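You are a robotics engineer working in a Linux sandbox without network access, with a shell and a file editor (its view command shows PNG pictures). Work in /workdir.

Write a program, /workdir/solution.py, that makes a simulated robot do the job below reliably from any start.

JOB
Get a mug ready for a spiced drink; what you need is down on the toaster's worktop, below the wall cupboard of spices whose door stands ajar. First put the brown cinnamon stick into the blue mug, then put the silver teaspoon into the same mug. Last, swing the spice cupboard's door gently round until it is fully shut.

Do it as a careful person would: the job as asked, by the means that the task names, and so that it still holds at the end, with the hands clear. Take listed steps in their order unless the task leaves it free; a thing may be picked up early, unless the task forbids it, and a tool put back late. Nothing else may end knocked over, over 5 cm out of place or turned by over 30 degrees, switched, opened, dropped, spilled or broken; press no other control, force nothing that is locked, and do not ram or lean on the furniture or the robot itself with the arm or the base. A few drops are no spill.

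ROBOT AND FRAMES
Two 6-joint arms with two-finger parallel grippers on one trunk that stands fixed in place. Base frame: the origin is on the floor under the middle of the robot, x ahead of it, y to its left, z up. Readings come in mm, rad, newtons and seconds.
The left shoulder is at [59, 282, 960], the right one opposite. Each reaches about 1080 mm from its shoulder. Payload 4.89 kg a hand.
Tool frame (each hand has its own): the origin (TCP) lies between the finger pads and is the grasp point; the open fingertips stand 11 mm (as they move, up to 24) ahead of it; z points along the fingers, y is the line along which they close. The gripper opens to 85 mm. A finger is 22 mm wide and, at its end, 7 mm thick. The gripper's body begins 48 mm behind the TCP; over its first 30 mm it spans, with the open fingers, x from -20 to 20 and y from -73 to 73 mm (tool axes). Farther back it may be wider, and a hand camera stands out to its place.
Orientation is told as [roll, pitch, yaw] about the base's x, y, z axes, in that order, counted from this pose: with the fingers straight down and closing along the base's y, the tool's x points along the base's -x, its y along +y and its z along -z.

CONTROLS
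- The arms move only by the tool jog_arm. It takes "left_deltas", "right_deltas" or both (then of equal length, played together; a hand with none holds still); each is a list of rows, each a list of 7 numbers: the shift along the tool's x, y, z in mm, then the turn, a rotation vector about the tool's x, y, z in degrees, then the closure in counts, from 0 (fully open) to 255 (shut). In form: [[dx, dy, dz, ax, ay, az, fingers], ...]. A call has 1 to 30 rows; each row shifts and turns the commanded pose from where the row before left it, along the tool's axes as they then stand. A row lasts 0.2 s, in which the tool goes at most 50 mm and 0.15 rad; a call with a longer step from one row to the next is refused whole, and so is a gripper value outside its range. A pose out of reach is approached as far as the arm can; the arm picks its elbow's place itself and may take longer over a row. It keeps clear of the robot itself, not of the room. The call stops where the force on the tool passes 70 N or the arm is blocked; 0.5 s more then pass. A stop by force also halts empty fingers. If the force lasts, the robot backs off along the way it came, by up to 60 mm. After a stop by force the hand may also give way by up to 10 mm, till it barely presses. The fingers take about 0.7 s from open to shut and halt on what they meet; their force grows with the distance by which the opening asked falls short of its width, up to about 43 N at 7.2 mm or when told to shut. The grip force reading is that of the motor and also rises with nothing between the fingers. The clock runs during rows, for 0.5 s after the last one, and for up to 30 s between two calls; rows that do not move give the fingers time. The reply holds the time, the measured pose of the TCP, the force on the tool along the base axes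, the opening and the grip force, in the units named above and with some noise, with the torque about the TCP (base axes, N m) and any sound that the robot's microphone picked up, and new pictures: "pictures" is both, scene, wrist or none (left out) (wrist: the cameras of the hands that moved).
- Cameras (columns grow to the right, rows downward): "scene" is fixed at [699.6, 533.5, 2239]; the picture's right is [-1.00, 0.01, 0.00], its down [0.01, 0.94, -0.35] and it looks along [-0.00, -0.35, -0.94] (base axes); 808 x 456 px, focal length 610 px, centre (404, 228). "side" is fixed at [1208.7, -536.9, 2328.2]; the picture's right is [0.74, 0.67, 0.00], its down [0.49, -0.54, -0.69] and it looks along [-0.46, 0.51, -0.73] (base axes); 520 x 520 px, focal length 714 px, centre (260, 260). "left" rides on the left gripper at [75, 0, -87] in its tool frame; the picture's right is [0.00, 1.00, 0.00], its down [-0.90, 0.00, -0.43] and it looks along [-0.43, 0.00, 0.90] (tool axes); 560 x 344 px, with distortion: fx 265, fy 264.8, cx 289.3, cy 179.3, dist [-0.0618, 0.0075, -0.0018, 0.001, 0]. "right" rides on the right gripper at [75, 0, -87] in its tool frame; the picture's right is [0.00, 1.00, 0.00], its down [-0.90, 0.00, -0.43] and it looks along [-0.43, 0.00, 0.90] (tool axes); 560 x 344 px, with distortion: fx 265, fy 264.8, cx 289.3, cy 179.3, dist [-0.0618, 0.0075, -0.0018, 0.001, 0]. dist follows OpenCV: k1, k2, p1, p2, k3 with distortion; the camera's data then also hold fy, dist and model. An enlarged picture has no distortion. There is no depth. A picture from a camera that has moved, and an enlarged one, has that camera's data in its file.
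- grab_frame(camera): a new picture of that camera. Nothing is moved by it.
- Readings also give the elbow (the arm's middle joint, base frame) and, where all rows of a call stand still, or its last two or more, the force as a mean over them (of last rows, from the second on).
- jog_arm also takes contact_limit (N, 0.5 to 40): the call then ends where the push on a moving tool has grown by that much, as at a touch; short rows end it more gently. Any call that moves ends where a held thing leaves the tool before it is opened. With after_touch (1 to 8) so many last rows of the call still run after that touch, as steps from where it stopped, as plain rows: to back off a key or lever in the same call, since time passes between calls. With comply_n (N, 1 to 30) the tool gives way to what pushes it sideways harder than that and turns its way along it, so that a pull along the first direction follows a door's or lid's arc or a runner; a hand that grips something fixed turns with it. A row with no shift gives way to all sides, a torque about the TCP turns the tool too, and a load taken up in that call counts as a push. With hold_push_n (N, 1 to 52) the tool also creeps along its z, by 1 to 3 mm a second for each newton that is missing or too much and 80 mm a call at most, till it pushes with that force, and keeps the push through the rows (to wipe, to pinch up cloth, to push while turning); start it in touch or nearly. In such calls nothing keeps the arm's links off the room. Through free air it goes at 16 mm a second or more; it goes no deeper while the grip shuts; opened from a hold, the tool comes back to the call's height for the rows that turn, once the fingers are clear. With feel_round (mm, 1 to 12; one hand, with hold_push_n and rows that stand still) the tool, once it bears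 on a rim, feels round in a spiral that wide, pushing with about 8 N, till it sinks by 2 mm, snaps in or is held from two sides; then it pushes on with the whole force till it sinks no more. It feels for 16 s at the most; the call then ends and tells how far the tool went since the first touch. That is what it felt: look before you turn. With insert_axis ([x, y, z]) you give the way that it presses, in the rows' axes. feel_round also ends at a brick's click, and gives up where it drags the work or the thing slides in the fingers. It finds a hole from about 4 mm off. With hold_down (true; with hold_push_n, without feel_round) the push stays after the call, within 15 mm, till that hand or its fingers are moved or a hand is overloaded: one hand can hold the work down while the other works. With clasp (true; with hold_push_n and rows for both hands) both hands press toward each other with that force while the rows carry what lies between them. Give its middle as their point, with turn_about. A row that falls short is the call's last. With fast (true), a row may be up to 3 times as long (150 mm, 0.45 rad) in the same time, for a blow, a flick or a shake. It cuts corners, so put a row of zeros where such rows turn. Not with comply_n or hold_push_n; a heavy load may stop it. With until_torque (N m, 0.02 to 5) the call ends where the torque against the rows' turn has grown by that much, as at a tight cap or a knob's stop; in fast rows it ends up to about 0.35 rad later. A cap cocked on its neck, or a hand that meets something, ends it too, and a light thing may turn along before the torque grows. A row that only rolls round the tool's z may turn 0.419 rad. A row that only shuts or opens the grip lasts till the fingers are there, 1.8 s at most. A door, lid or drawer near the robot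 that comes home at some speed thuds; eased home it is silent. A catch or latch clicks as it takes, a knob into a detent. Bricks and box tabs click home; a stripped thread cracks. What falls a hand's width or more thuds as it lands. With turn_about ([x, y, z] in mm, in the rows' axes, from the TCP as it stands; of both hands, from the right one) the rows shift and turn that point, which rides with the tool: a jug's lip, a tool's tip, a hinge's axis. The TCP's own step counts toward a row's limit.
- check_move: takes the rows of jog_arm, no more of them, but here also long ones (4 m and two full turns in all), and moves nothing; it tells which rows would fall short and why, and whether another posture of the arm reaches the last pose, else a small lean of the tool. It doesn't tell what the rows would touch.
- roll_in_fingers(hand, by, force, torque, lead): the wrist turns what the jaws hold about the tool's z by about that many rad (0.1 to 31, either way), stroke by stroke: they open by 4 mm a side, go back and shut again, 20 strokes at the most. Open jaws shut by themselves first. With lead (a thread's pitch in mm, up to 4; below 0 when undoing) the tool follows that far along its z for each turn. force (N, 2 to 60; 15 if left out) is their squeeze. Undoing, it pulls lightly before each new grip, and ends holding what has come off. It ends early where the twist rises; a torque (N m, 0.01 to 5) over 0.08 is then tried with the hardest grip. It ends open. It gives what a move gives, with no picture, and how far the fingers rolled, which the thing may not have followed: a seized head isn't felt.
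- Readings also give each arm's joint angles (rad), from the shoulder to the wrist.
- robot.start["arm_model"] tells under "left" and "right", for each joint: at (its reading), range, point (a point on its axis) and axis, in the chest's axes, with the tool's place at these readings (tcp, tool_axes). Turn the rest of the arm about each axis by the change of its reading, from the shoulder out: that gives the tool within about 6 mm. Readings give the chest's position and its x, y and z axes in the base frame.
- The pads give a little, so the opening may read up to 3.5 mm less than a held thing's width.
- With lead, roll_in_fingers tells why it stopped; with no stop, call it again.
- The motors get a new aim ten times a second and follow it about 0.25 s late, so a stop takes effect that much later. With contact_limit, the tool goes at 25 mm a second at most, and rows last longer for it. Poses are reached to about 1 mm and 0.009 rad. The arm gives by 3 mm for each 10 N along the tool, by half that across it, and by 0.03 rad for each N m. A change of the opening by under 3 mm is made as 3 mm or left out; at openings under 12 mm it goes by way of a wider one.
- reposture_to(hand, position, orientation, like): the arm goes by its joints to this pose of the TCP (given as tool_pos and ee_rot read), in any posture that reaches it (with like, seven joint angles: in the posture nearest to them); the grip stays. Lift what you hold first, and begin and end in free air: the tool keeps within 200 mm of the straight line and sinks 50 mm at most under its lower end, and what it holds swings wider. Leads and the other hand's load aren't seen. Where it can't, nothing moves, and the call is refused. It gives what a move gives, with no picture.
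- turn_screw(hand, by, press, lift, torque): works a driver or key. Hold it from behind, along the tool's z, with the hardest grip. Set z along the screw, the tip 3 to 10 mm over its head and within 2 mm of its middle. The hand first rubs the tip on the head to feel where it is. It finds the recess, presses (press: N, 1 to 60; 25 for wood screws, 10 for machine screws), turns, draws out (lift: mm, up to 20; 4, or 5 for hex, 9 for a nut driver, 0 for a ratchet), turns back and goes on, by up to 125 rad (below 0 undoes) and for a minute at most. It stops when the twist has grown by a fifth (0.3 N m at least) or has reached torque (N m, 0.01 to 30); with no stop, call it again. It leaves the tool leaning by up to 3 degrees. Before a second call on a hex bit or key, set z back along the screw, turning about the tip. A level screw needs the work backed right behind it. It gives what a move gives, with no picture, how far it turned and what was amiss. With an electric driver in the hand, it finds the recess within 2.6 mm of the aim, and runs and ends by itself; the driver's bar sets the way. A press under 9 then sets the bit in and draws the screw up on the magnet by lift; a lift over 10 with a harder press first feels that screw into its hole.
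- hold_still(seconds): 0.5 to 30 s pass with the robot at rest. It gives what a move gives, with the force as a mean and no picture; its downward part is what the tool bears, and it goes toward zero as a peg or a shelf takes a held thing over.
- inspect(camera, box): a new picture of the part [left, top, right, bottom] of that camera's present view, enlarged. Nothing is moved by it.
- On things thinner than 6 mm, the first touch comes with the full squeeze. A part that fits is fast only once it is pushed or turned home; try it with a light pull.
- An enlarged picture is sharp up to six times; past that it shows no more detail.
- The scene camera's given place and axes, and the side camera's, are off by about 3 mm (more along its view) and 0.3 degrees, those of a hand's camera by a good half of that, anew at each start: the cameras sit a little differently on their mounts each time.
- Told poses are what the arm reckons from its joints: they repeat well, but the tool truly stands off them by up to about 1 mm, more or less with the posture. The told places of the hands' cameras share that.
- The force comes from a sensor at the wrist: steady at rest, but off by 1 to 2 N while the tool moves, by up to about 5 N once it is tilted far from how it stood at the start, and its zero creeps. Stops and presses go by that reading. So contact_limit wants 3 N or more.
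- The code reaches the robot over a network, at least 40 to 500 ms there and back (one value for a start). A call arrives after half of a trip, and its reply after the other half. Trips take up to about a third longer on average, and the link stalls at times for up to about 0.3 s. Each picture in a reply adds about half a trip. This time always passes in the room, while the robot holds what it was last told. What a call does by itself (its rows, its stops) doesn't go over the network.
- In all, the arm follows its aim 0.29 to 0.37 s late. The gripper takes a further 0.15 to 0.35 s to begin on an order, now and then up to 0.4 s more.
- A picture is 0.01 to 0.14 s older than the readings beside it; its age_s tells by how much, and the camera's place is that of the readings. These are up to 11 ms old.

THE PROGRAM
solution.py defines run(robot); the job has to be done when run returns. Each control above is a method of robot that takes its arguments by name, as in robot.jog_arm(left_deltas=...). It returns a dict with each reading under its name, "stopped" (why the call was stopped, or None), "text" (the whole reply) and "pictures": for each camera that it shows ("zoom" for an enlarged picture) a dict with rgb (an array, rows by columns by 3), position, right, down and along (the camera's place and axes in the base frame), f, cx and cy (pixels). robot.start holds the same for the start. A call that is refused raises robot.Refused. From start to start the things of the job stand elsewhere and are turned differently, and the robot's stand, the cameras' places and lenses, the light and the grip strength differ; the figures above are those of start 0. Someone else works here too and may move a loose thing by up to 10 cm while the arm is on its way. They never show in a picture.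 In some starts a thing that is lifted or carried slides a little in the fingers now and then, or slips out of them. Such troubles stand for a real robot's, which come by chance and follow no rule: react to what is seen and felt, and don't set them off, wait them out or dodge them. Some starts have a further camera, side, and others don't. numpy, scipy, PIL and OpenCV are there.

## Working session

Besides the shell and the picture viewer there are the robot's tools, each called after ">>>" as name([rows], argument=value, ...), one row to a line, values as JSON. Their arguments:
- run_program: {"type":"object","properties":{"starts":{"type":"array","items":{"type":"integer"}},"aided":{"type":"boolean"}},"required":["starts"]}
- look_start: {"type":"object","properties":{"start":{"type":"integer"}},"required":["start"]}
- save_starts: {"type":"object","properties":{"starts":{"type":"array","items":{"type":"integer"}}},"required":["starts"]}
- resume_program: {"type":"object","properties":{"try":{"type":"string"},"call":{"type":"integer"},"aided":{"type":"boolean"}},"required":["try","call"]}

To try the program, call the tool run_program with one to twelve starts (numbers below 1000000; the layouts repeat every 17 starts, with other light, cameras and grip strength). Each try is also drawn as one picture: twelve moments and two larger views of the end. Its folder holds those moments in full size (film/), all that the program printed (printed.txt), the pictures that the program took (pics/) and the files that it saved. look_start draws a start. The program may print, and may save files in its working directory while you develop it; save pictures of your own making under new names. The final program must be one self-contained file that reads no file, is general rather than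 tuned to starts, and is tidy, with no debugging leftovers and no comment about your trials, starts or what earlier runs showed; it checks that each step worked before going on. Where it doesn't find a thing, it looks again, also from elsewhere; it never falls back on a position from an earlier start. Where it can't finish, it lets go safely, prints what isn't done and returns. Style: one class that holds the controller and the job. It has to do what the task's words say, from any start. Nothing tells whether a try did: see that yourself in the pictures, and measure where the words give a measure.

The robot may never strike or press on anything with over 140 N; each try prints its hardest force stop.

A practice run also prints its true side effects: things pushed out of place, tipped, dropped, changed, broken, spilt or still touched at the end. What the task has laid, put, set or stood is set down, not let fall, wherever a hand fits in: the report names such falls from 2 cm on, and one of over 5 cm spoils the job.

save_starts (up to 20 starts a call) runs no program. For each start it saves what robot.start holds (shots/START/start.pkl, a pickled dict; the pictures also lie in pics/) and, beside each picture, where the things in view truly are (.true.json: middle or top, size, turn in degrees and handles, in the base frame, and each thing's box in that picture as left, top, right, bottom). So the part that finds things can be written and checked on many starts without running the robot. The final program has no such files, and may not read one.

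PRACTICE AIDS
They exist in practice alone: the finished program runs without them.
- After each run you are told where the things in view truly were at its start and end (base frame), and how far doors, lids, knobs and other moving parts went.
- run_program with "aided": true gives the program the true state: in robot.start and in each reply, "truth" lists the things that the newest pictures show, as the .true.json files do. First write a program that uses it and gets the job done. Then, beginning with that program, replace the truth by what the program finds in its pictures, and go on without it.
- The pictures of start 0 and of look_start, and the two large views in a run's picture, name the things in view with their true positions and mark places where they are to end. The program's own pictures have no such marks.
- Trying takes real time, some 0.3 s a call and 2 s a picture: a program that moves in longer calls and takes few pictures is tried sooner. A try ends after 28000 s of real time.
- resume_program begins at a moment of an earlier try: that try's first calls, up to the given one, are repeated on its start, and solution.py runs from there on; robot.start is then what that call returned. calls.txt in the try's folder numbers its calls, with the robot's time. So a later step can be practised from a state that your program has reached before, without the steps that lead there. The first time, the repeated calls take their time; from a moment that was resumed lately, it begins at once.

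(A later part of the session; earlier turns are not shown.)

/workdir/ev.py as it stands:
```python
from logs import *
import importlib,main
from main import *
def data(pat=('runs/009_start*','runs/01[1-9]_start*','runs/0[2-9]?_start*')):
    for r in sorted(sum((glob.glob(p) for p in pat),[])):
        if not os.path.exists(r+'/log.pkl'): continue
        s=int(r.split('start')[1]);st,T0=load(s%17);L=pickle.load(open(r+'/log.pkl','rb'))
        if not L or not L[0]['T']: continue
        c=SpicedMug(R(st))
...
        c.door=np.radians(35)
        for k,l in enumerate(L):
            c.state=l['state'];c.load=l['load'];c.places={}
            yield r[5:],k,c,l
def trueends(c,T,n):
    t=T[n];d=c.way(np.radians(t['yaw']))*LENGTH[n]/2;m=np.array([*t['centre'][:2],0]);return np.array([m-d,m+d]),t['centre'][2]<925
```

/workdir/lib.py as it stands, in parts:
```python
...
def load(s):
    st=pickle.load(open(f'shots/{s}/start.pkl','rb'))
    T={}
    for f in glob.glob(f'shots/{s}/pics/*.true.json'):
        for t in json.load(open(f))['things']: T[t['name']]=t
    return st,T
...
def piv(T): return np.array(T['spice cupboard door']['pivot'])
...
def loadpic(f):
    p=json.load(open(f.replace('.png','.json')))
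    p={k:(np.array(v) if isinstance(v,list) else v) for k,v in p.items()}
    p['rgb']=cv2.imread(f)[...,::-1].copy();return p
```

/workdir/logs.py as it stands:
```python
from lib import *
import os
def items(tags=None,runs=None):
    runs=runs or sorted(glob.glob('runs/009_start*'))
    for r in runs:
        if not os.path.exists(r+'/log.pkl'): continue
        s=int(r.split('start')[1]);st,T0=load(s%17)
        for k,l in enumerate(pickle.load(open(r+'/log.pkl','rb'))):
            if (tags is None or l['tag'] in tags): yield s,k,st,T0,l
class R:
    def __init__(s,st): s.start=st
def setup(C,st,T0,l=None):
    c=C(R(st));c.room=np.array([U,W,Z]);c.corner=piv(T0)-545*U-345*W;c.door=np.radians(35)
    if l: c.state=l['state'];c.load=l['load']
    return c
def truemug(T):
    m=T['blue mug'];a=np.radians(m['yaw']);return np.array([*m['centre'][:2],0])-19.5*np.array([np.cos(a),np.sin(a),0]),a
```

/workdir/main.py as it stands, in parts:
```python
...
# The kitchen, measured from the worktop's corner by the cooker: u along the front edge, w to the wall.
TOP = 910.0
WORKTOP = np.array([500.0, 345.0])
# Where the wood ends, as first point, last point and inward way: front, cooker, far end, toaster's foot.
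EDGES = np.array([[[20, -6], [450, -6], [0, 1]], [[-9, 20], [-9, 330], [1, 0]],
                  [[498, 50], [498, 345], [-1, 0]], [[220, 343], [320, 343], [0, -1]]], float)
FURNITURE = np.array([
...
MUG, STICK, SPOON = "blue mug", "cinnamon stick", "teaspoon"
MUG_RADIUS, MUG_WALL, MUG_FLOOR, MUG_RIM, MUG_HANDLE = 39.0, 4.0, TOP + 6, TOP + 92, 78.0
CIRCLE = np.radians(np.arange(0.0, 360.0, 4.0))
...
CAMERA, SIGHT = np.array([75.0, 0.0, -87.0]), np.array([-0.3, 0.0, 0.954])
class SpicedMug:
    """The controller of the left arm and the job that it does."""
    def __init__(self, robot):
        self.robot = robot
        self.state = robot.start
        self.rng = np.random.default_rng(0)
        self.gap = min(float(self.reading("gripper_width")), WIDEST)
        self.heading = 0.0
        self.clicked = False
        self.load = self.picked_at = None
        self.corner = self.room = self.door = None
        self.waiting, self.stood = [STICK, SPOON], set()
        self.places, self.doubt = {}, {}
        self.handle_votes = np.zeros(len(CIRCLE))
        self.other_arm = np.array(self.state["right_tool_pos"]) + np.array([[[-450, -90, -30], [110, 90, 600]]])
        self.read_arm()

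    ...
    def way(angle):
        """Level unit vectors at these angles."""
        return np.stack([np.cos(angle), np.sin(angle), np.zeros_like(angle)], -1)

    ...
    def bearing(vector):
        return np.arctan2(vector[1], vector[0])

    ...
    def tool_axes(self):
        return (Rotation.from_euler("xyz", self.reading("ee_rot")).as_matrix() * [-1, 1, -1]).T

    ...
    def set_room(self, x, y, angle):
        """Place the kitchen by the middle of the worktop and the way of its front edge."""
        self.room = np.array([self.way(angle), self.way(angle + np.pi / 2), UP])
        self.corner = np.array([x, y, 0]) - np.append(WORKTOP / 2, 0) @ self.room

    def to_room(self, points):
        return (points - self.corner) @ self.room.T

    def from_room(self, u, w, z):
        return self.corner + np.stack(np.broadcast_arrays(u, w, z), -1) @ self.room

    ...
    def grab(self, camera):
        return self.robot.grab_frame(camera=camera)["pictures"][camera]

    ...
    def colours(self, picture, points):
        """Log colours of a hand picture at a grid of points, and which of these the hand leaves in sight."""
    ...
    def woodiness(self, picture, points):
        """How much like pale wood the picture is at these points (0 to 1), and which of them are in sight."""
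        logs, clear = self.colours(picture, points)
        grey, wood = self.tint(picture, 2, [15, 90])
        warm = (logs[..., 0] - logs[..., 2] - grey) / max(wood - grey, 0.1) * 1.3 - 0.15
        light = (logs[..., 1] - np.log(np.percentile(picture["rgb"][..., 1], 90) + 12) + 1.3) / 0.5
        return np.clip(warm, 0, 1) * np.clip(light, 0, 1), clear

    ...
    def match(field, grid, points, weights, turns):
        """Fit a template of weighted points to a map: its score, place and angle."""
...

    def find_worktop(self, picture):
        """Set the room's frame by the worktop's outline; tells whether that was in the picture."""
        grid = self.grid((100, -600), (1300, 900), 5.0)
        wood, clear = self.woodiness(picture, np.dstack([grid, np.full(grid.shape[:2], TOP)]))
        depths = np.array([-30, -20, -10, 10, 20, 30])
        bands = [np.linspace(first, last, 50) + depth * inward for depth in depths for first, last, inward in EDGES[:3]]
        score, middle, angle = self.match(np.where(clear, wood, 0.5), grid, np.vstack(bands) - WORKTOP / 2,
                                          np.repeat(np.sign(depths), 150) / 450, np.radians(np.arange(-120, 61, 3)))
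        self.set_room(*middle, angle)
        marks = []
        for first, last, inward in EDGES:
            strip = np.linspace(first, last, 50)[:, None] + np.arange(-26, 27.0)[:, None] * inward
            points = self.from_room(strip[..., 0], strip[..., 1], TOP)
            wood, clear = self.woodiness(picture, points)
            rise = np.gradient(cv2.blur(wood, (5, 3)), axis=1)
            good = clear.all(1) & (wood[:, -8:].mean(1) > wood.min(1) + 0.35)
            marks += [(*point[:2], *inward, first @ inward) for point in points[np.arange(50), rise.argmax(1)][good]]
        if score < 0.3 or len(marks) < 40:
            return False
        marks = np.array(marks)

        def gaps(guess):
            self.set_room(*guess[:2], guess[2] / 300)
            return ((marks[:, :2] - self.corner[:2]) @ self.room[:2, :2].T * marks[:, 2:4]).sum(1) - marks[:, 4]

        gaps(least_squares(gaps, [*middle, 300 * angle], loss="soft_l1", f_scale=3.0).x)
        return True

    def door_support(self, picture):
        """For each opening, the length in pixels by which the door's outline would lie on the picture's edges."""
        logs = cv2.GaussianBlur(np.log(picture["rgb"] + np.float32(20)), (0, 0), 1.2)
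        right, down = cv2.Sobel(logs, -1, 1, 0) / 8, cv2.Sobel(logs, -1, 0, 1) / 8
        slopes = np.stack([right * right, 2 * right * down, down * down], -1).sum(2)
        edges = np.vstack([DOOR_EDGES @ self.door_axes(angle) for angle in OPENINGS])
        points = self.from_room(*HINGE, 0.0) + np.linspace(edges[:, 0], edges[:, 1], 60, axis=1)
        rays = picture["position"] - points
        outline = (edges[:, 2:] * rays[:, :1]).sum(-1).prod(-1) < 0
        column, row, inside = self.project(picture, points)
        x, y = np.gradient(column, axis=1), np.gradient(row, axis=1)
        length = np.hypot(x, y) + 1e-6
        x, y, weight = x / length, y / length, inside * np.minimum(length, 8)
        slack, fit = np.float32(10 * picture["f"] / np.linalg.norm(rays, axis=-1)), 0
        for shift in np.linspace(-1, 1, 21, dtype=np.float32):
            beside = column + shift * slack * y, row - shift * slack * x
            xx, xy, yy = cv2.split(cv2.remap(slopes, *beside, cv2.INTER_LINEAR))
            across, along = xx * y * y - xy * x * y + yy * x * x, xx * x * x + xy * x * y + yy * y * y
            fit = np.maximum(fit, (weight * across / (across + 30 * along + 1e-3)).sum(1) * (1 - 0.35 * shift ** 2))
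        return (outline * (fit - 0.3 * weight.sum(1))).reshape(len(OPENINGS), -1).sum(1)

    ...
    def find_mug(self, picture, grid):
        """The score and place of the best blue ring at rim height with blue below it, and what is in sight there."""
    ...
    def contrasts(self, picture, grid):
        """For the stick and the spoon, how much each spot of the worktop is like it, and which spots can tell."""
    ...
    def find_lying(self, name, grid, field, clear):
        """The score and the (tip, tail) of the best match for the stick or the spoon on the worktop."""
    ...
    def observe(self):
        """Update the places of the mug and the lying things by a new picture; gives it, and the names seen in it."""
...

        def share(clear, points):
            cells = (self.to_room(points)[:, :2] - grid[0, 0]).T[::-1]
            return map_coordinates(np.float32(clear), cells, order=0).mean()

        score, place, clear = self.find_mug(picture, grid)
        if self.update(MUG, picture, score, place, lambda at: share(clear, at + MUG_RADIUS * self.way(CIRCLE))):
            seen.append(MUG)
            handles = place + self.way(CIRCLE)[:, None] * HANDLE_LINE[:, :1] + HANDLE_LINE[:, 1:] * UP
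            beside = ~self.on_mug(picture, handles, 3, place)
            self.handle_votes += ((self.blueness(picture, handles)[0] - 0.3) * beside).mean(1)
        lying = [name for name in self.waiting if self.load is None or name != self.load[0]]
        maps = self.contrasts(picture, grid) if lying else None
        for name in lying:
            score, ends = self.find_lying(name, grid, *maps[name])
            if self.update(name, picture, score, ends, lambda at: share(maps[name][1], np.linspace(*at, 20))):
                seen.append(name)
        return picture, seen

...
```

View /workdir/v3.png

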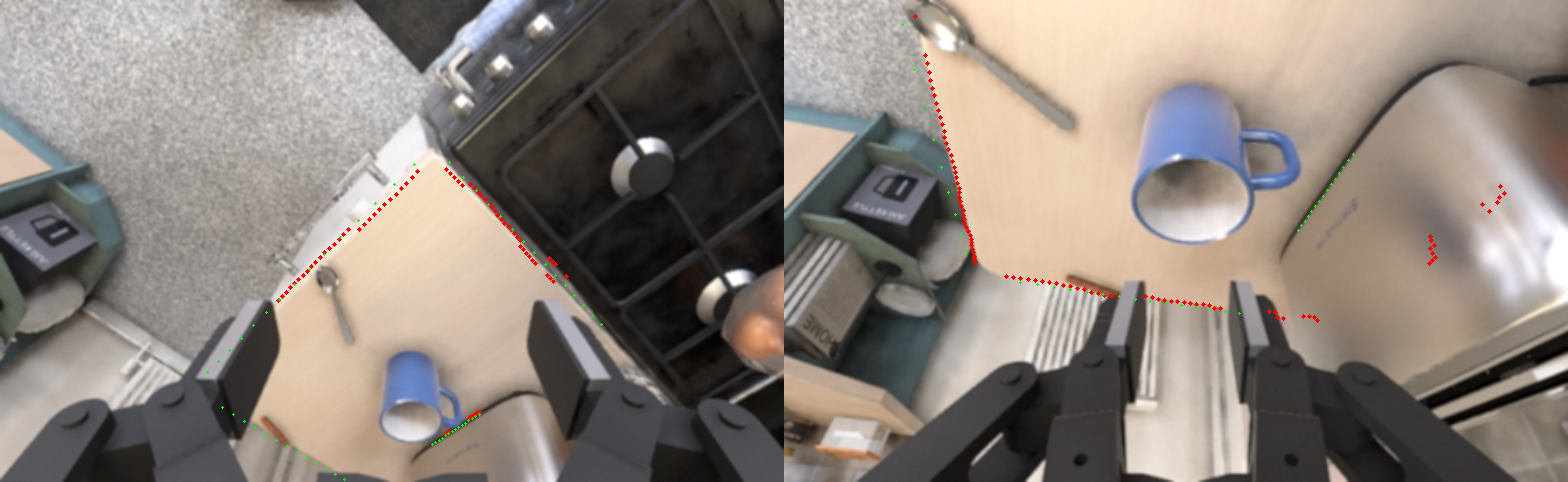

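```bash
cd /workdir && cp main.py main_v4.py && python - <<'E'
s=open('main.py').read()
a=s.index("    def find_worktop(self, picture):");b=s.index("    def door_support(")
s=s[:a]+'''    def find_worktop(self, picture):
        """Set the room's frame by the worktop's outline; tells whether that was in the picture."""
        grid = self.grid((100, -600), (1300, 900), 5.0)
        wood, clear = self.woodiness(picture, np.dstack([grid, np.full(grid.shape[:2], TOP)]))
        depths = np.array([-30, -20, -10, 10, 20, 30])
        bands = [np.linspace(first, last, 50) + depth * inward for depth in depths for first, last, inward in EDGES[:3]]
        score, middle, angle = self.match(np.where(clear, wood, 0.5), grid, np.vstack(bands) - WORKTOP / 2,
                                          np.repeat(np.sign(depths), 150) / 450, np.radians(np.arange(-120, 61, 3)))
        self.set_room(*middle, angle)
        self.edge_marks = {}
        return score > 0.3 and self.trace_worktop(picture)

    def trace_worktop(self, picture):
        """Mark where the wood ends in one more picture and fit the frame to all marks; tells whether they suffice."""
        for edge, (first, last, inward) in enumerate(EDGES):
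            strip = np.linspace(first, last, 50)[:, None] + np.arange(-26, 27.0)[:, None] * inward
            points = self.from_room(strip[..., 0], strip[..., 1], TOP)
            wood, clear = self.woodiness(picture, points)
            rise = np.gradient(cv2.blur(wood, (5, 3)), axis=1).argmax(1)
            for step in np.flatnonzero(clear.all(1) & (wood[:, -8:].mean(1) > wood.min(1) + 0.35)):
                self.edge_marks.setdefault((edge, step), []).append(points[step, rise[step]])
        if len(self.edge_marks) < 40:
            return False
        marks = np.array([np.median(points, 0) for points in self.edge_marks.values()])
        edges = EDGES[[edge for edge, _ in self.edge_marks]]

        def gaps(guess):
            self.set_room(*guess[:2], guess[2] / 300)
            return ((self.to_room(marks)[:, :2] - edges[:, 0]) * edges[:, 2]).sum(1)

        guess = [*self.from_room(*WORKTOP / 2, 0.0)[:2], 300 * self.bearing(self.room[0])]
        gaps(least_squares(gaps, guess, loss="soft_l1", f_scale=3.0).x)
        return True

'''+s[b:]
s=s.replace('''        self.places, self.doubt = {}, {}
''','''        self.places, self.doubt, self.edge_marks = {}, {}, {}
''')
s=s.replace('''        picture, grid, seen = self.grab("left"), self.grid((-50, -50), WORKTOP + (50, 90), 1.0), []
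''','''        picture, grid, seen = self.grab("left"), self.grid((-50, -50), WORKTOP + (50, 90), 1.0), []
        self.trace_worktop(picture)
''')
open('main.py','w').write(s)
E
cat > t31.py <<'E'
from logs import *
from main import *
import sys
from multiprocessing import Pool
def seq(r):
    s=int(r.split('start')[1]);st,T=load(s%17);c=SpicedMug(R(st))
    p0=st['pictures']['left'];M=np.array([p0[k] for k in('right','down','along')])@c.tool_axes().T
    for i,f in enumerate(sorted(glob.glob(r+'/pics/*_left.png'))):
        p=loadpic(f);ax=M.T@np.array([p[k] for k in('right','down','along')])
        home=np.linalg.norm(p['position']-p0['position'])<10
        c.state=dict(c.state,left_tool_pos=p['position']-CAMERA@ax,left_ee_rot=Rotation.from_matrix(ax.T*[-1,1,-1]).as_euler('xyz'),left_gripper_width=85 if home else 30)
        yield c,T,p,home,f
def one(r):
    cv2.setNumThreads(1);E=[]
    for c,T,p,home,f in seq(r):
        if home: c.find_worktop(p);E=[]
        else: c.trace_worktop(p)
        t=piv(T)-545*U-345*W
        q=np.array([[0,0],[500,0],[545,345],[0,345]])
        e=c.to_room(t+q[:,:1]*U+q[:,1:]*W)[:,:2]-q
        E.append(np.r_[abs(e).max(),e.mean(0),np.degrees(c.bearing(c.room[0]))+45])
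    return r,np.array(E)
if __name__=='__main__':
    np.set_printoptions(suppress=True,linewidth=200,precision=1)
    with Pool(2) as P: O=P.map(one,sorted(glob.glob('runs/01[89]_start*')+glob.glob('runs/025_start*')))
    for r,E in O: print(r[-4:],E[:10,0].round().astype(int),E[-1])
E
python t31.py
```

```text
1700 [11  6  6  6  7  7  7  7  7] [ 7.2  0.4 -4.7  0.5]
1701 [ 5 10 10 11 10 10 11 11 11] [11.5 -1.3 -6.4  1. ]
1702 [9 6 6 7 6 5 5 5 6 5] [ 4.8  4.4 -3.2  0.1]
1703 [4 8 6 5 5 4 4 4 3 5] [ 6.8 -0.8 -5.3  0.3]
1704 [1 2 3 3 3 4 4 4 4 3] [ 2.8 -1.  -2.3 -0.1]
1705 [8 7 6 6 5 6 6 7 6] [ 5.7  2.2 -1.8 -0.9]
1706 [5 5 6 6 6 6 6 5 5 5] [ 5.3  4.4 -2.8 -0.3]
1707 [3 3 3 3 3 3 3 4 4 4] [5.  4.1 1.1 0.3]
1708 [4 4 4 4 4 4 4 4 5 5] [ 4.9  4.2 -0.3 -0.2]
1709 [2] [ 2.  -1.4  1.2  0.2]
1710 [6 6 7 5 6 6 6 6 6 6] [ 5.9  5.2  0.6 -0.2]
1711 [4 3 4 3 3 2 2 3 3 2] [ 2.6 -2.5 -1.8 -0. ]
1712 [1 3 4 3] [3.4 1.5 2.2 0.3]
1713 [6 6 5 4 6 6 6 6 6 6] [ 5.6 -1.2 -3.   0.5]
1714 [6 6 6 6 5 6 6 5 5 5] [ 5.1  0.9 -3.2  0.4]
1715 [7 7 4 4 4 4 4 5 5] [ 4.8  3.5  2.1 -0.4]
1716 [5 5 4 2 2 2 2 2 1 3] [ 3.1  1.3 -0.4 -0.6]
3000 [2 3 4 4 4 4 3 3 3 3] [ 2.9 -1.3 -0.6 -0.5]
3001 [16  5  3  3  3  3  3  3  3  3] [ 4.1  4.   0.8 -0. ]
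3002 [8 8 7 7 6 7 7 7 7 7] [ 6.6  4.3 -2.9  0.7]
3003 [3 2 2 1 2 2 2 2 3 2] [ 2.8 -2.3 -0.2  0.1]
3004 [7 4 5 3 2 2 2 3 2] [ 2.4  2.1  1.3 -0.1]
3005 [6 6 5 5 5 5 5 5 5] [ 5.3  4.4  0.3 -0.3]
3006 [3 2 3 3 4 4 4 4 4 4] [ 3.4 -0.4 -2.8  0.1]
3007 [3 3 2 4 3 3 2 3 2] [ 2.2  2.1 -1.8  0. ]
3008 [7 5 6 7 7 8 8 8 7 7] [ 6.9  4.4 -5.2 -0.4]
```

```bash
cd /workdir && cat > t32.py <<'E'
from t31 import *
def one(r):
    cv2.setNumThreads(1);D=[]
    for c,T,p,home,f in seq(r):
        c.room=np.array([U,W,Z]);c.corner=piv(T)-545*U-345*W;c.edge_marks={};sr=c.set_room
        t=setup(SpicedMug,load(0)[0],T)
        c.trace_worktop(p)
        for (e,k),pts in c.edge_marks.items():
            q=t.to_room(pts[0]);cam=t.to_room(p['position']);D.append([e,k,(q[:2]-EDGES[e,0])@EDGES[e,2],((cam-q)[:2]@EDGES[e,2])/(cam[2]-TOP),np.linalg.norm(cam-q),home,int(r[-4:])])
    return np.array(D)
if __name__=='__main__':
    np.set_printoptions(suppress=True,linewidth=200,precision=1)
    with Pool(2) as P: D=np.vstack(P.map(one,sorted(glob.glob('runs/01[89]_start*')+glob.glob('runs/025_start*'))))
    np.save('t32.npy',D)
    for e in range(4):
        d=D[D[:,0]==e];print('edge',e,len(d))
        for lo,hi in zip([-9,-1,-.6,-.3,-.1,.1,.3,.6,1,1.5],[-1,-.6,-.3,-.1,.1,.3,.6,1,1.5,9]):
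            m=(d[:,3]>lo)&(d[:,3]<=hi)
            if m.sum()>15: print('  slope',lo,hi,m.sum(),np.percentile(d[m,2],[5,25,50,75,95]))
E
python t32.py
```

```text
edge 0 6199
  slope -0.6 -0.3 99 [-10.1  -9.   -8.   -6.   -6. ]
  slope -0.3 -0.1 2780 [-3. -0.  1.  6.  9.]
  slope -0.1 0.1 710 [3. 4. 4. 6. 8.]
  slope 0.1 0.3 1038 [ 3.  6.  7.  8. 10.]
  slope 0.3 0.6 1016 [ 6.  7.  8.  9. 11.]
  slope 0.6 1 534 [ 6.  8.  9. 10. 13.]
  slope 1 1.5 22 [ 9.   9.   9.   9.8 10.9]
edge 1 3994
  slope -0.3 -0.1 273 [-3.  2.  4.  6.  9.]
  slope -0.1 0.1 2250 [-8. -5. -3.  3.  7.]
  slope 0.1 0.3 1275 [-4. -1.  0.  3.  8.]
  slope 0.3 0.6 60 [1. 5. 6. 8. 9.]
  slope 0.6 1 23 [4.  4.  4.  4.  6.7]
  slope 1 1.5 83 [ 4.1  5.   5.  10.  11. ]
  slope 1.5 9 30 [5.  5.  5.  5.  6.6]
edge 2 7641
  slope 0.1 0.3 35 [-3.3 -1.5 -1.  -1.  -1. ]
  slope 0.3 0.6 207 [-2. -1. -1.  0.  2.]
  slope 0.6 1 292 [-2.  1.  2.  3.  5.]
  slope 1 1.5 1841 [-4. -1.  2.  4.  6.]
  slope 1.5 9 5266 [-5.  0.  3.  7. 11.]
edge 3 6176
  slope 0.3 0.6 205 [-8.   3.   4.   6.   9.8]
  slope 0.6 1 1392 [-2.  2.  4.  6.  7.]
  slope 1 1.5 2858 [-5. -1.  1.  3.  7.]
  slope 1.5 9 1721 [-7. -5. -3.  1.  7.]
```

```bash
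cd /workdir && python - <<'E'
s=open('main.py').read()
s=s.replace('''TOP = 910.0
''','''TOP, UNDERSIDE = 910.0, 874.0
''')
s=s.replace('''EDGES = np.array([[[20, -6], [450, -6], [0, 1]], [[-9, 20], [-9, 330], [1, 0]],
                  [[498, 50], [498, 345], [-1, 0]], [[220, 343], [320, 343], [0, -1]]], float)''','''EDGES = np.array([[[20, 1], [450, 1], [0, 1]], [[-8, 20], [-8, 330], [1, 0]],
                  [[496, 50], [496, 345], [-1, 0]], [[220, 342], [320, 342], [0, -1]]], float)''')
s=s.replace('''        for edge, (first, last, inward) in enumerate(EDGES):
            strip = np.linspace(first, last, 50)[:, None] + np.arange(-26, 27.0)[:, None] * inward
            points = self.from_room(strip[..., 0], strip[..., 1], TOP)
''','''        sees_front = self.to_room(picture["position"])[1] < 0
        for edge, (first, last, inward) in enumerate(EDGES):
            strip = np.linspace(first, last, 50)[:, None] + np.arange(-26, 27.0)[:, None] * inward
            points = self.from_room(strip[..., 0], strip[..., 1], UNDERSIDE if edge == 0 and sees_front else TOP)
''')
open('main.py','w').write(s)
E
python t31.py; cat > t33.py <<'E'
from logs import *
from main import *
from multiprocessing import Pool
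def one(s):
    cv2.setNumThreads(1);st,T=load(s);c=SpicedMug(R(st));ok=c.find_worktop(st['pictures']['left'])
    t=piv(T)-545*U-345*W;q=np.array([[0,0],[500,0],[545,345],[0,345]])
    e=c.to_room(t+q[:,:1]*U+q[:,1:]*W)[:,:2]-q
    return [s,ok,len(c.edge_marks),abs(e).max(),*e.mean(0),np.degrees(c.bearing(c.room[0]))+45]
if __name__=='__main__':
    np.set_printoptions(suppress=True,linewidth=200,precision=1)
    with Pool(2) as P: O=np.array(P.map(one,sorted(int(x) for x in os.listdir('shots'))))
    print(np.percentile(O,[0,5,50,95,100],axis=0));print(O[np.argsort(-O[:,3])[:5]])
E
python t33.py
```

```text
1700 [11  4  4  4  3  4  4  4  5] [ 4.8 -0.3 -1.9  0.6]
1701 [7 5 5 6 4 5 6 6 8] [ 7.8 -2.3 -4.8  0.6]
1702 [8 4 4 3 2 2 2 2 2 3] [ 3.5  3.2 -0.8 -0.1]
1703 [6 9 6 6 6 4 4 4 4 5] [ 7.1 -1.7 -5.6  0.3]
1704 [1 2 2 2 2 2 2 2 2 2] [ 2.2 -1.5 -0.   0.2]
1705 [9 6 6 5 5 5 5 5 4] [ 3.9  1.8  0.7 -0.6]
1706 [6 6 6 6 5 5 5 5 5 5] [ 4.7  4.5 -1.9  0.1]
1707 [3 2 2 2 2 2 2 3 3 3] [4.2 3.8 1.8 0.1]
1708 [3 3 3 3 3 3 4 4 4 4] [ 4.2  4.1  0.3 -0. ]
1709 [4] [ 3.7 -0.1  1.   0.6]
1710 [6 6 7 5 6 6 6 5 5 5] [ 5.1  4.7  2.1 -0.1]
1711 [5 5 5 4 4 5 5 5 5 5] [ 5.1 -3.7 -1.2 -0.5]
1712 [2 1 2 1] [ 1.3  1.3 -0.   0. ]
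1713 [ 8 10  7  7  7  6  6  6  6  5] [ 5.2 -1.8 -2.6  0.5]
1714 [7 5 4 3 4 4 4 3 4 3] [ 3.9  0.4 -2.1  0.3]
1715 [6 5 3 3 4 4 4 5 5] [ 4.8  2.9  2.9 -0.4]
1716 [4 4 4 3 3 3 2 2 3 3] [ 3.8  0.8  2.2 -0.3]
3000 [3 4 5 4 4 5 5 5 4 4] [ 4.4 -2.3  0.3 -0.7]
3001 [14  3  2  4  2  2  2  2  2  2] [ 2.5  2.3  0.7 -0.1]
3002 [9 7 6 4 4 5 5 5 5 5] [ 4.8  3.4 -1.3  0.5]
3003 [3 3 2 2 3 3 3 3 3 3] [ 3.8 -3.3 -0.1 -0.2]
3004 [6 4 4 4 3 4 3 3 3] [3.2 1.9 3.1 0. ]
3005 [6 7 6 4 4 5 5 5 5] [ 4.6  3.8  0.6 -0.3]
3006 [2 2 3 3 3 2 2 3 3 3] [ 2.8 -1.2 -1.8  0.2]
3007 [3 4 3 3 2 2 2 2 2] [ 2.   1.5 -0.8  0.2]
3008 [9 7 7 6 6 7 7 7 6 6] [ 4.6  3.7 -3.4 -0.3]
[[   0.     1.    79.     1.1   -5.4   -8.9   -1.5]
 [   4.8    1.    83.     1.5   -3.4   -4.9   -1.1]
 [2009.     1.   139.     4.3    1.    -0.3    0.1]
 [2052.2    1.   179.2   10.     5.4    3.3    0.9]
 [2057.     1.   184.    16.7    6.5    6.4    1.6]]
[[   3.     1.   118.    16.7    1.2   -8.9    1.6]
 [   1.     1.   117.    13.    -2.6   -6.8   -1.4]
 [  26.     1.    91.    12.    -0.8   -7.4   -1. ]
 [2026.     1.   115.    11.6   -3.1   -5.3   -1.4]
 [2021.     1.   134.    10.1    5.1    4.6   -1.1]]
```

```bash
cd /workdir && cat t8.py t9.py | cut -c1-220; ls -d runs/*/log.pkl | wc -l; ls -d runs/*/log.pkl | sed 's/_start.*//' | uniq -c
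```

```text
from ev import *
import sys
from multiprocessing import Pool
def work(pat):
  out=[]
  for r,k,c,l in data([pat]):
    if l['tag'] in('half','out','over') : continue
    p=l['pic'];T=l['T'];g=c.grid((-50,-50),WORKTOP+(50,90),1.0)
    def share(clear,pts): return map_coordinates(np.float32(clear),(c.to_room(pts)[:,:2]-g[0,0]).T[::-1],order=0).mean()
    m=truemug(T)[0];sc,pl,clear=c.find_mug(p,g);f=lambda at: share(clear,at+MUG_RADIUS*c.way(CIRCLE))
    out.append((MUG,r,k,l['tag'],sc,np.linalg.norm(pl-m),f(pl),f(m),np.linalg.norm(m+MUG_RIM*UP-p['position'])))
    if sc>.45 and f(pl)>.5: c.places[MUG]=pl
    maps=c.contrasts(p,g)
    for n in (STICK,SPOON):
        if n not in T or (c.load is not None and c.load[0]==n): continue
        e,ly=trueends(c,T,n);sc,en=c.find_lying(n,g,*maps[n]);f=lambda at: share(maps[n][1],np.linspace(*at,20))
        er=np.linalg.norm(en-e,axis=1).max();er2=np.linalg.norm(en[::-1]-e,axis=1).max()
        if n==STICK: er=min(er,er2)
        elif er2<25: er=-er2
        out.append((n,r,k,l['tag'],sc,er if ly else 999,f(en),f(e) if ly else 0,np.linalg.norm(e.mean(0)+TOP*UP-p['position'])))
  return out
if __name__=='__main__':
    cv2.setNumThreads(1)
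    runs=sorted(sum((glob.glob('runs/'+p+'_start*') for p in sys.argv[1:]),[]))
    with Pool(2) as P: O=sum(P.map(work,runs,1),[])
    pickle.dump(O,open('t8.pkl','wb'))
import pickle,numpy as np
O=pickle.load(open('t8.pkl','rb'))
f=lambda o:'%s:%d %.2f e%.0f v%.1f/%.1f d%.0f'%(o[1][1:].replace('_start','s'),o[2],*o[4:])
for n in ('blue mug','cinnamon stick','teaspoon'):
    A=[o for o in O if o[0]==n];good=[o for o in A if 0<=o[5]<20]
    print('==',n,len(A),'good',len(good),'err pct',np.percentile([o[5] for o in good if o[6]>.7],[50,90,100]).round(1))
    print('weak true:',' | '.join(f(o) for o in sorted((o for o in A if o[7]>.7),key=lambda o:o[4] if 0<=o[5]<20 else -1)[:12]))
    print('false:',' | '.join(f(o) for o in sorted((o for o in A if not 0<=o[5]<20 and o[6]>.5),key=lambda o:-o[4])[:10]))
    print('big err:',' | '.join(f(o) for o in sorted((o for o in good if o[6]>.5 and o[4]>.35),key=lambda o:-o[5])[:6]))
47
      1 runs/003
      1 runs/004
      1 runs/005
      8 runs/009
      2 runs/011
      8 runs/012
      6 runs/013
      7 runs/014
      2 runs/015
      2 runs/016
      2 runs/017
      4 runs/023
      3 runs/024
```

```bash
cd /workdir && cat ev.py | cut -c1-200; time python t8.py 011 012 013 014 015 016 017 && python t9.py | cut -c1-420
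```

```text
from logs import *
import importlib,main
from main import *
def data(pat=('runs/009_start*','runs/01[1-9]_start*','runs/0[2-9]?_start*')):
    for r in sorted(sum((glob.glob(p) for p in pat),[])):
        if not os.path.exists(r+'/log.pkl'): continue
        s=int(r.split('start')[1]);st,T0=load(s%17);L=pickle.load(open(r+'/log.pkl','rb'))
        if not L or not L[0]['T']: continue
        c=SpicedMug(R(st))
        if not c.find_worktop(loadpic(r+'/pics/000_left.png')): print('no room',r);continue
        c.door=np.radians(35)
        for k,l in enumerate(L):
            c.state=l['state'];c.load=l['load'];c.places={}
            yield r[5:],k,c,l
def trueends(c,T,n):
    t=T[n];d=c.way(np.radians(t['yaw']))*LENGTH[n]/2;m=np.array([*t['centre'][:2],0]);return np.array([m-d,m+d]),t['centre'][2]<925
== blue mug 430 good 261 err pct [ 2.9  4.4 10.8]
weak true: 11s1:7 0.57 e1 v0.7/0.7 d226 | 12s9:20 0.61 e5 v1.0/1.0 d396 | 12s9:0 0.61 e5 v1.0/1.0 d499 | 13s9:0 0.61 e5 v1.0/1.0 d499 | 13s3:23 0.61 e3 v0.8/0.8 d206 | 11s1:0 0.62 e1 v1.0/1.0 d429 | 12s2:8 0.63 e3 v0.7/0.7 d225 | 14s8:10 0.63 e3 v0.8/0.8 d208 | 12s9:25 0.63 e4 v1.0/1.0 d395 | 12s9:29 0.63 e5 v1.0/1.0 d396 | 12s9:33 0.63 e5 v1.0/1.0 d397 | 12s3:8 0.64 e3 v1.0/1.0 d168
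false: 17s6:6 0.30 e46 v0.6/0.2 d190 | 14s13:0 0.27 e60 v0.6/0.2 d458 | 15s13:0 0.27 e60 v0.6/0.2 d458 | 16s13:0 0.27 e60 v0.6/0.2 d458 | 12s2:2 0.25 e88 v0.6/0.0 d275 | 14s15:3 0.16 e337 v0.6/0.0 d189 | 14s6:3 0.15 e166 v0.8/0.0 d201 | 15s13:7 0.14 e281 v0.6/0.0 d195 | 14s13:3 0.14 e296 v0.6/0.0 d213 | 15s6:7 0.14 e170 v0.8/0.0 d210
big err: 13s3:20 0.65 e11 v0.8/0.7 d286 | 13s3:1 0.65 e11 v0.8/0.7 d286 | 12s3:1 0.66 e10 v0.8/0.7 d286 | 13s3:9 0.67 e10 v0.8/0.8 d287 | 14s8:8 0.67 e7 v1.0/1.0 d392 | 12s9:1 0.56 e6 v0.7/0.6 d302
== cinnamon stick 403 good 147 err pct [2.4 4.5 8.5]
weak true: 12s9:6 0.69 e3 v0.8/0.8 d179 | 12s9:5 0.70 e3 v0.8/0.8 d180 | 12s9:4 0.70 e2 v0.9/0.8 d400 | 16s13:8 0.71 e2 v0.7/0.8 d237 | 16s13:9 0.74 e3 v0.8/0.8 d235 | 12s2:0 0.76 e6 v0.8/0.9 d531 | 11s1:1 0.76 e7 v1.0/1.0 d388 | 13s9:1 0.77 e2 v0.9/0.8 d485 | 12s4:1 0.78 e5 v1.0/1.0 d479 | 12s5:1 0.81 e2 v1.0/1.0 d521 | 17s6:4 0.81 e2 v0.8/0.8 d169 | 12s4:0 0.82 e5 v0.9/0.9 d543
false: 13s16:11 0.82 e999 v0.9/0.0 d207 | 13s16:10 0.76 e999 v0.9/0.0 d210 | 12s9:33 0.46 e999 v1.0/0.0 d441 | 12s9:29 0.45 e999 v1.0/0.0 d439 | 12s9:20 0.45 e999 v1.0/0.0 d440 | 12s9:25 0.44 e999 v1.0/0.0 d439 | 12s9:8 0.34 e324 v0.9/0.0 d185 | 13s12:10 0.28 e999 v0.6/0.0 d223
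big err: 13s9:2 0.55 e11 v0.6/0.6 d453 | 12s3:0 0.93 e8 v1.0/1.0 d555 | 13s3:0 0.93 e8 v1.0/1.0 d555 | 13s3:1 0.83 e8 v1.0/1.0 d332 | 12s3:1 0.83 e8 v1.0/1.0 d332 | 11s1:1 0.76 e7 v1.0/1.0 d388
== teaspoon 378 good 289 err pct [ 3.2  7.7 18. ]
weak true: 12s3:0 0.62 e277 v0.9/1.0 d625 | 13s3:0 0.62 e277 v0.9/1.0 d625 | 13s3:18 0.48 e30 v1.0/0.8 d180 | 12s9:9 0.38 e5 v0.9/0.9 d260 | 12s9:1 0.42 e4 v0.9/0.9 d260 | 12s9:15 0.43 e3 v0.9/0.9 d262 | 13s9:7 0.44 e6 v0.9/0.9 d223 | 13s9:2 0.44 e5 v0.9/0.9 d221 | 12s9:0 0.47 e4 v0.9/0.9 d500 | 13s9:0 0.47 e4 v0.9/0.9 d500 | 12s4:7 0.50 e8 v0.9/0.8 d271 | 11s1:0 0.50 e8 v0.9/0.9 d638
false: 13s3:0 0.62 e277 v0.9/1.0 d625 | 12s3:0 0.62 e277 v0.9/1.0 d625 | 15s6:3 0.55 e362 v1.0/0.4 d270 | 17s6:3 0.54 e364 v1.0/0.3 d271 | 11s1:8 0.53 e999 v0.9/0.0 d245 | 12s2:2 0.49 e288 v1.0/0.3 d226 | 13s3:18 0.48 e30 v1.0/0.8 d180 | 17s6:6 0.48 e377 v0.9/0.0 d228 | 11s0:2 0.45 e188 v0.6/0.0 d257 | 14s12:8 0.45 e999 v0.6/0.0 d309
big err: 12s4:2 0.53 e18 v0.9/0.9 d240 | 13s3:17 0.56 e16 v0.9/0.9 d180 | 12s5:4 0.54 e12 v0.9/0.8 d266 | 11s1:1 0.75 e11 v1.0/0.9 d413 | 11s1:4 0.73 e11 v0.9/0.9 d425 | 11s1:5 0.75 e11 v1.0/1.0 d414
real	2m34.770s
user	4m52.092s
sys	0m8.743s
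```

```bash
cd /workdir && cat > t34.py <<'E'
from ev import *
import sys
tiles=[]
for a in sys.argv[1:]:
    run,k=a.split(':');rn,s=run.split('s')
    for r,kk,c,l in data(['runs/0%s_start%s'%(rn,s)]):
        if kk!=int(k): continue
        p=l['pic'];g=c.grid((-50,-50),WORKTOP+(50,90),1.0)
        def share(clear,pts): return map_coordinates(np.float32(clear),(c.to_room(pts)[:,:2]-g[0,0]).T[::-1],order=0).mean()
        sc,pl,clear=c.find_mug(p,g)
        if sc>.45 and share(clear,pl+MUG_RADIUS*c.way(CIRCLE))>.5: c.places[MUG]=pl
        f,cl=c.contrasts(p,g)[SPOON];sc,en=c.find_lying(SPOON,g,f,cl)
        lg,_=c.colours(p,c.from_room(g[...,0],g[...,1],TOP+4));im=np.uint8((np.exp(lg)-12).clip(0,255))[...,::-1].copy()
        m=np.uint8(np.dstack([f*cl,f*cl,np.where(cl,f,.4)])*255)
        q=(c.to_room(en)[:,:2]+50).astype(int).tolist();cv2.line(m,q[0],q[1],(0,255,0),1);cv2.circle(m,q[0],4,(0,255,0))
        t=np.hstack([im,m])[::-1].copy();cv2.putText(t,'%s %.2f %s'%(a,sc,l['tag']),(5,25),0,.9,(0,255,255),2)
        tiles.append(cv2.resize(t,None,fx=.5,fy=.5,interpolation=cv2.INTER_AREA))
tiles+=[0*tiles[0]]*(-len(tiles)%3)
cv2.imwrite('v3.png',np.vstack([np.hstack(tiles[i:i+3]) for i in range(0,len(tiles),3)]))
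E
python t34.py 13s3:0 15s6:3 11s1:8 12s2:2 17s6:6 11s0:2 14s12:8 13s3:18 12s9:9 13s9:7 12s4:7 12s4:2
```

```text
(no output)
```

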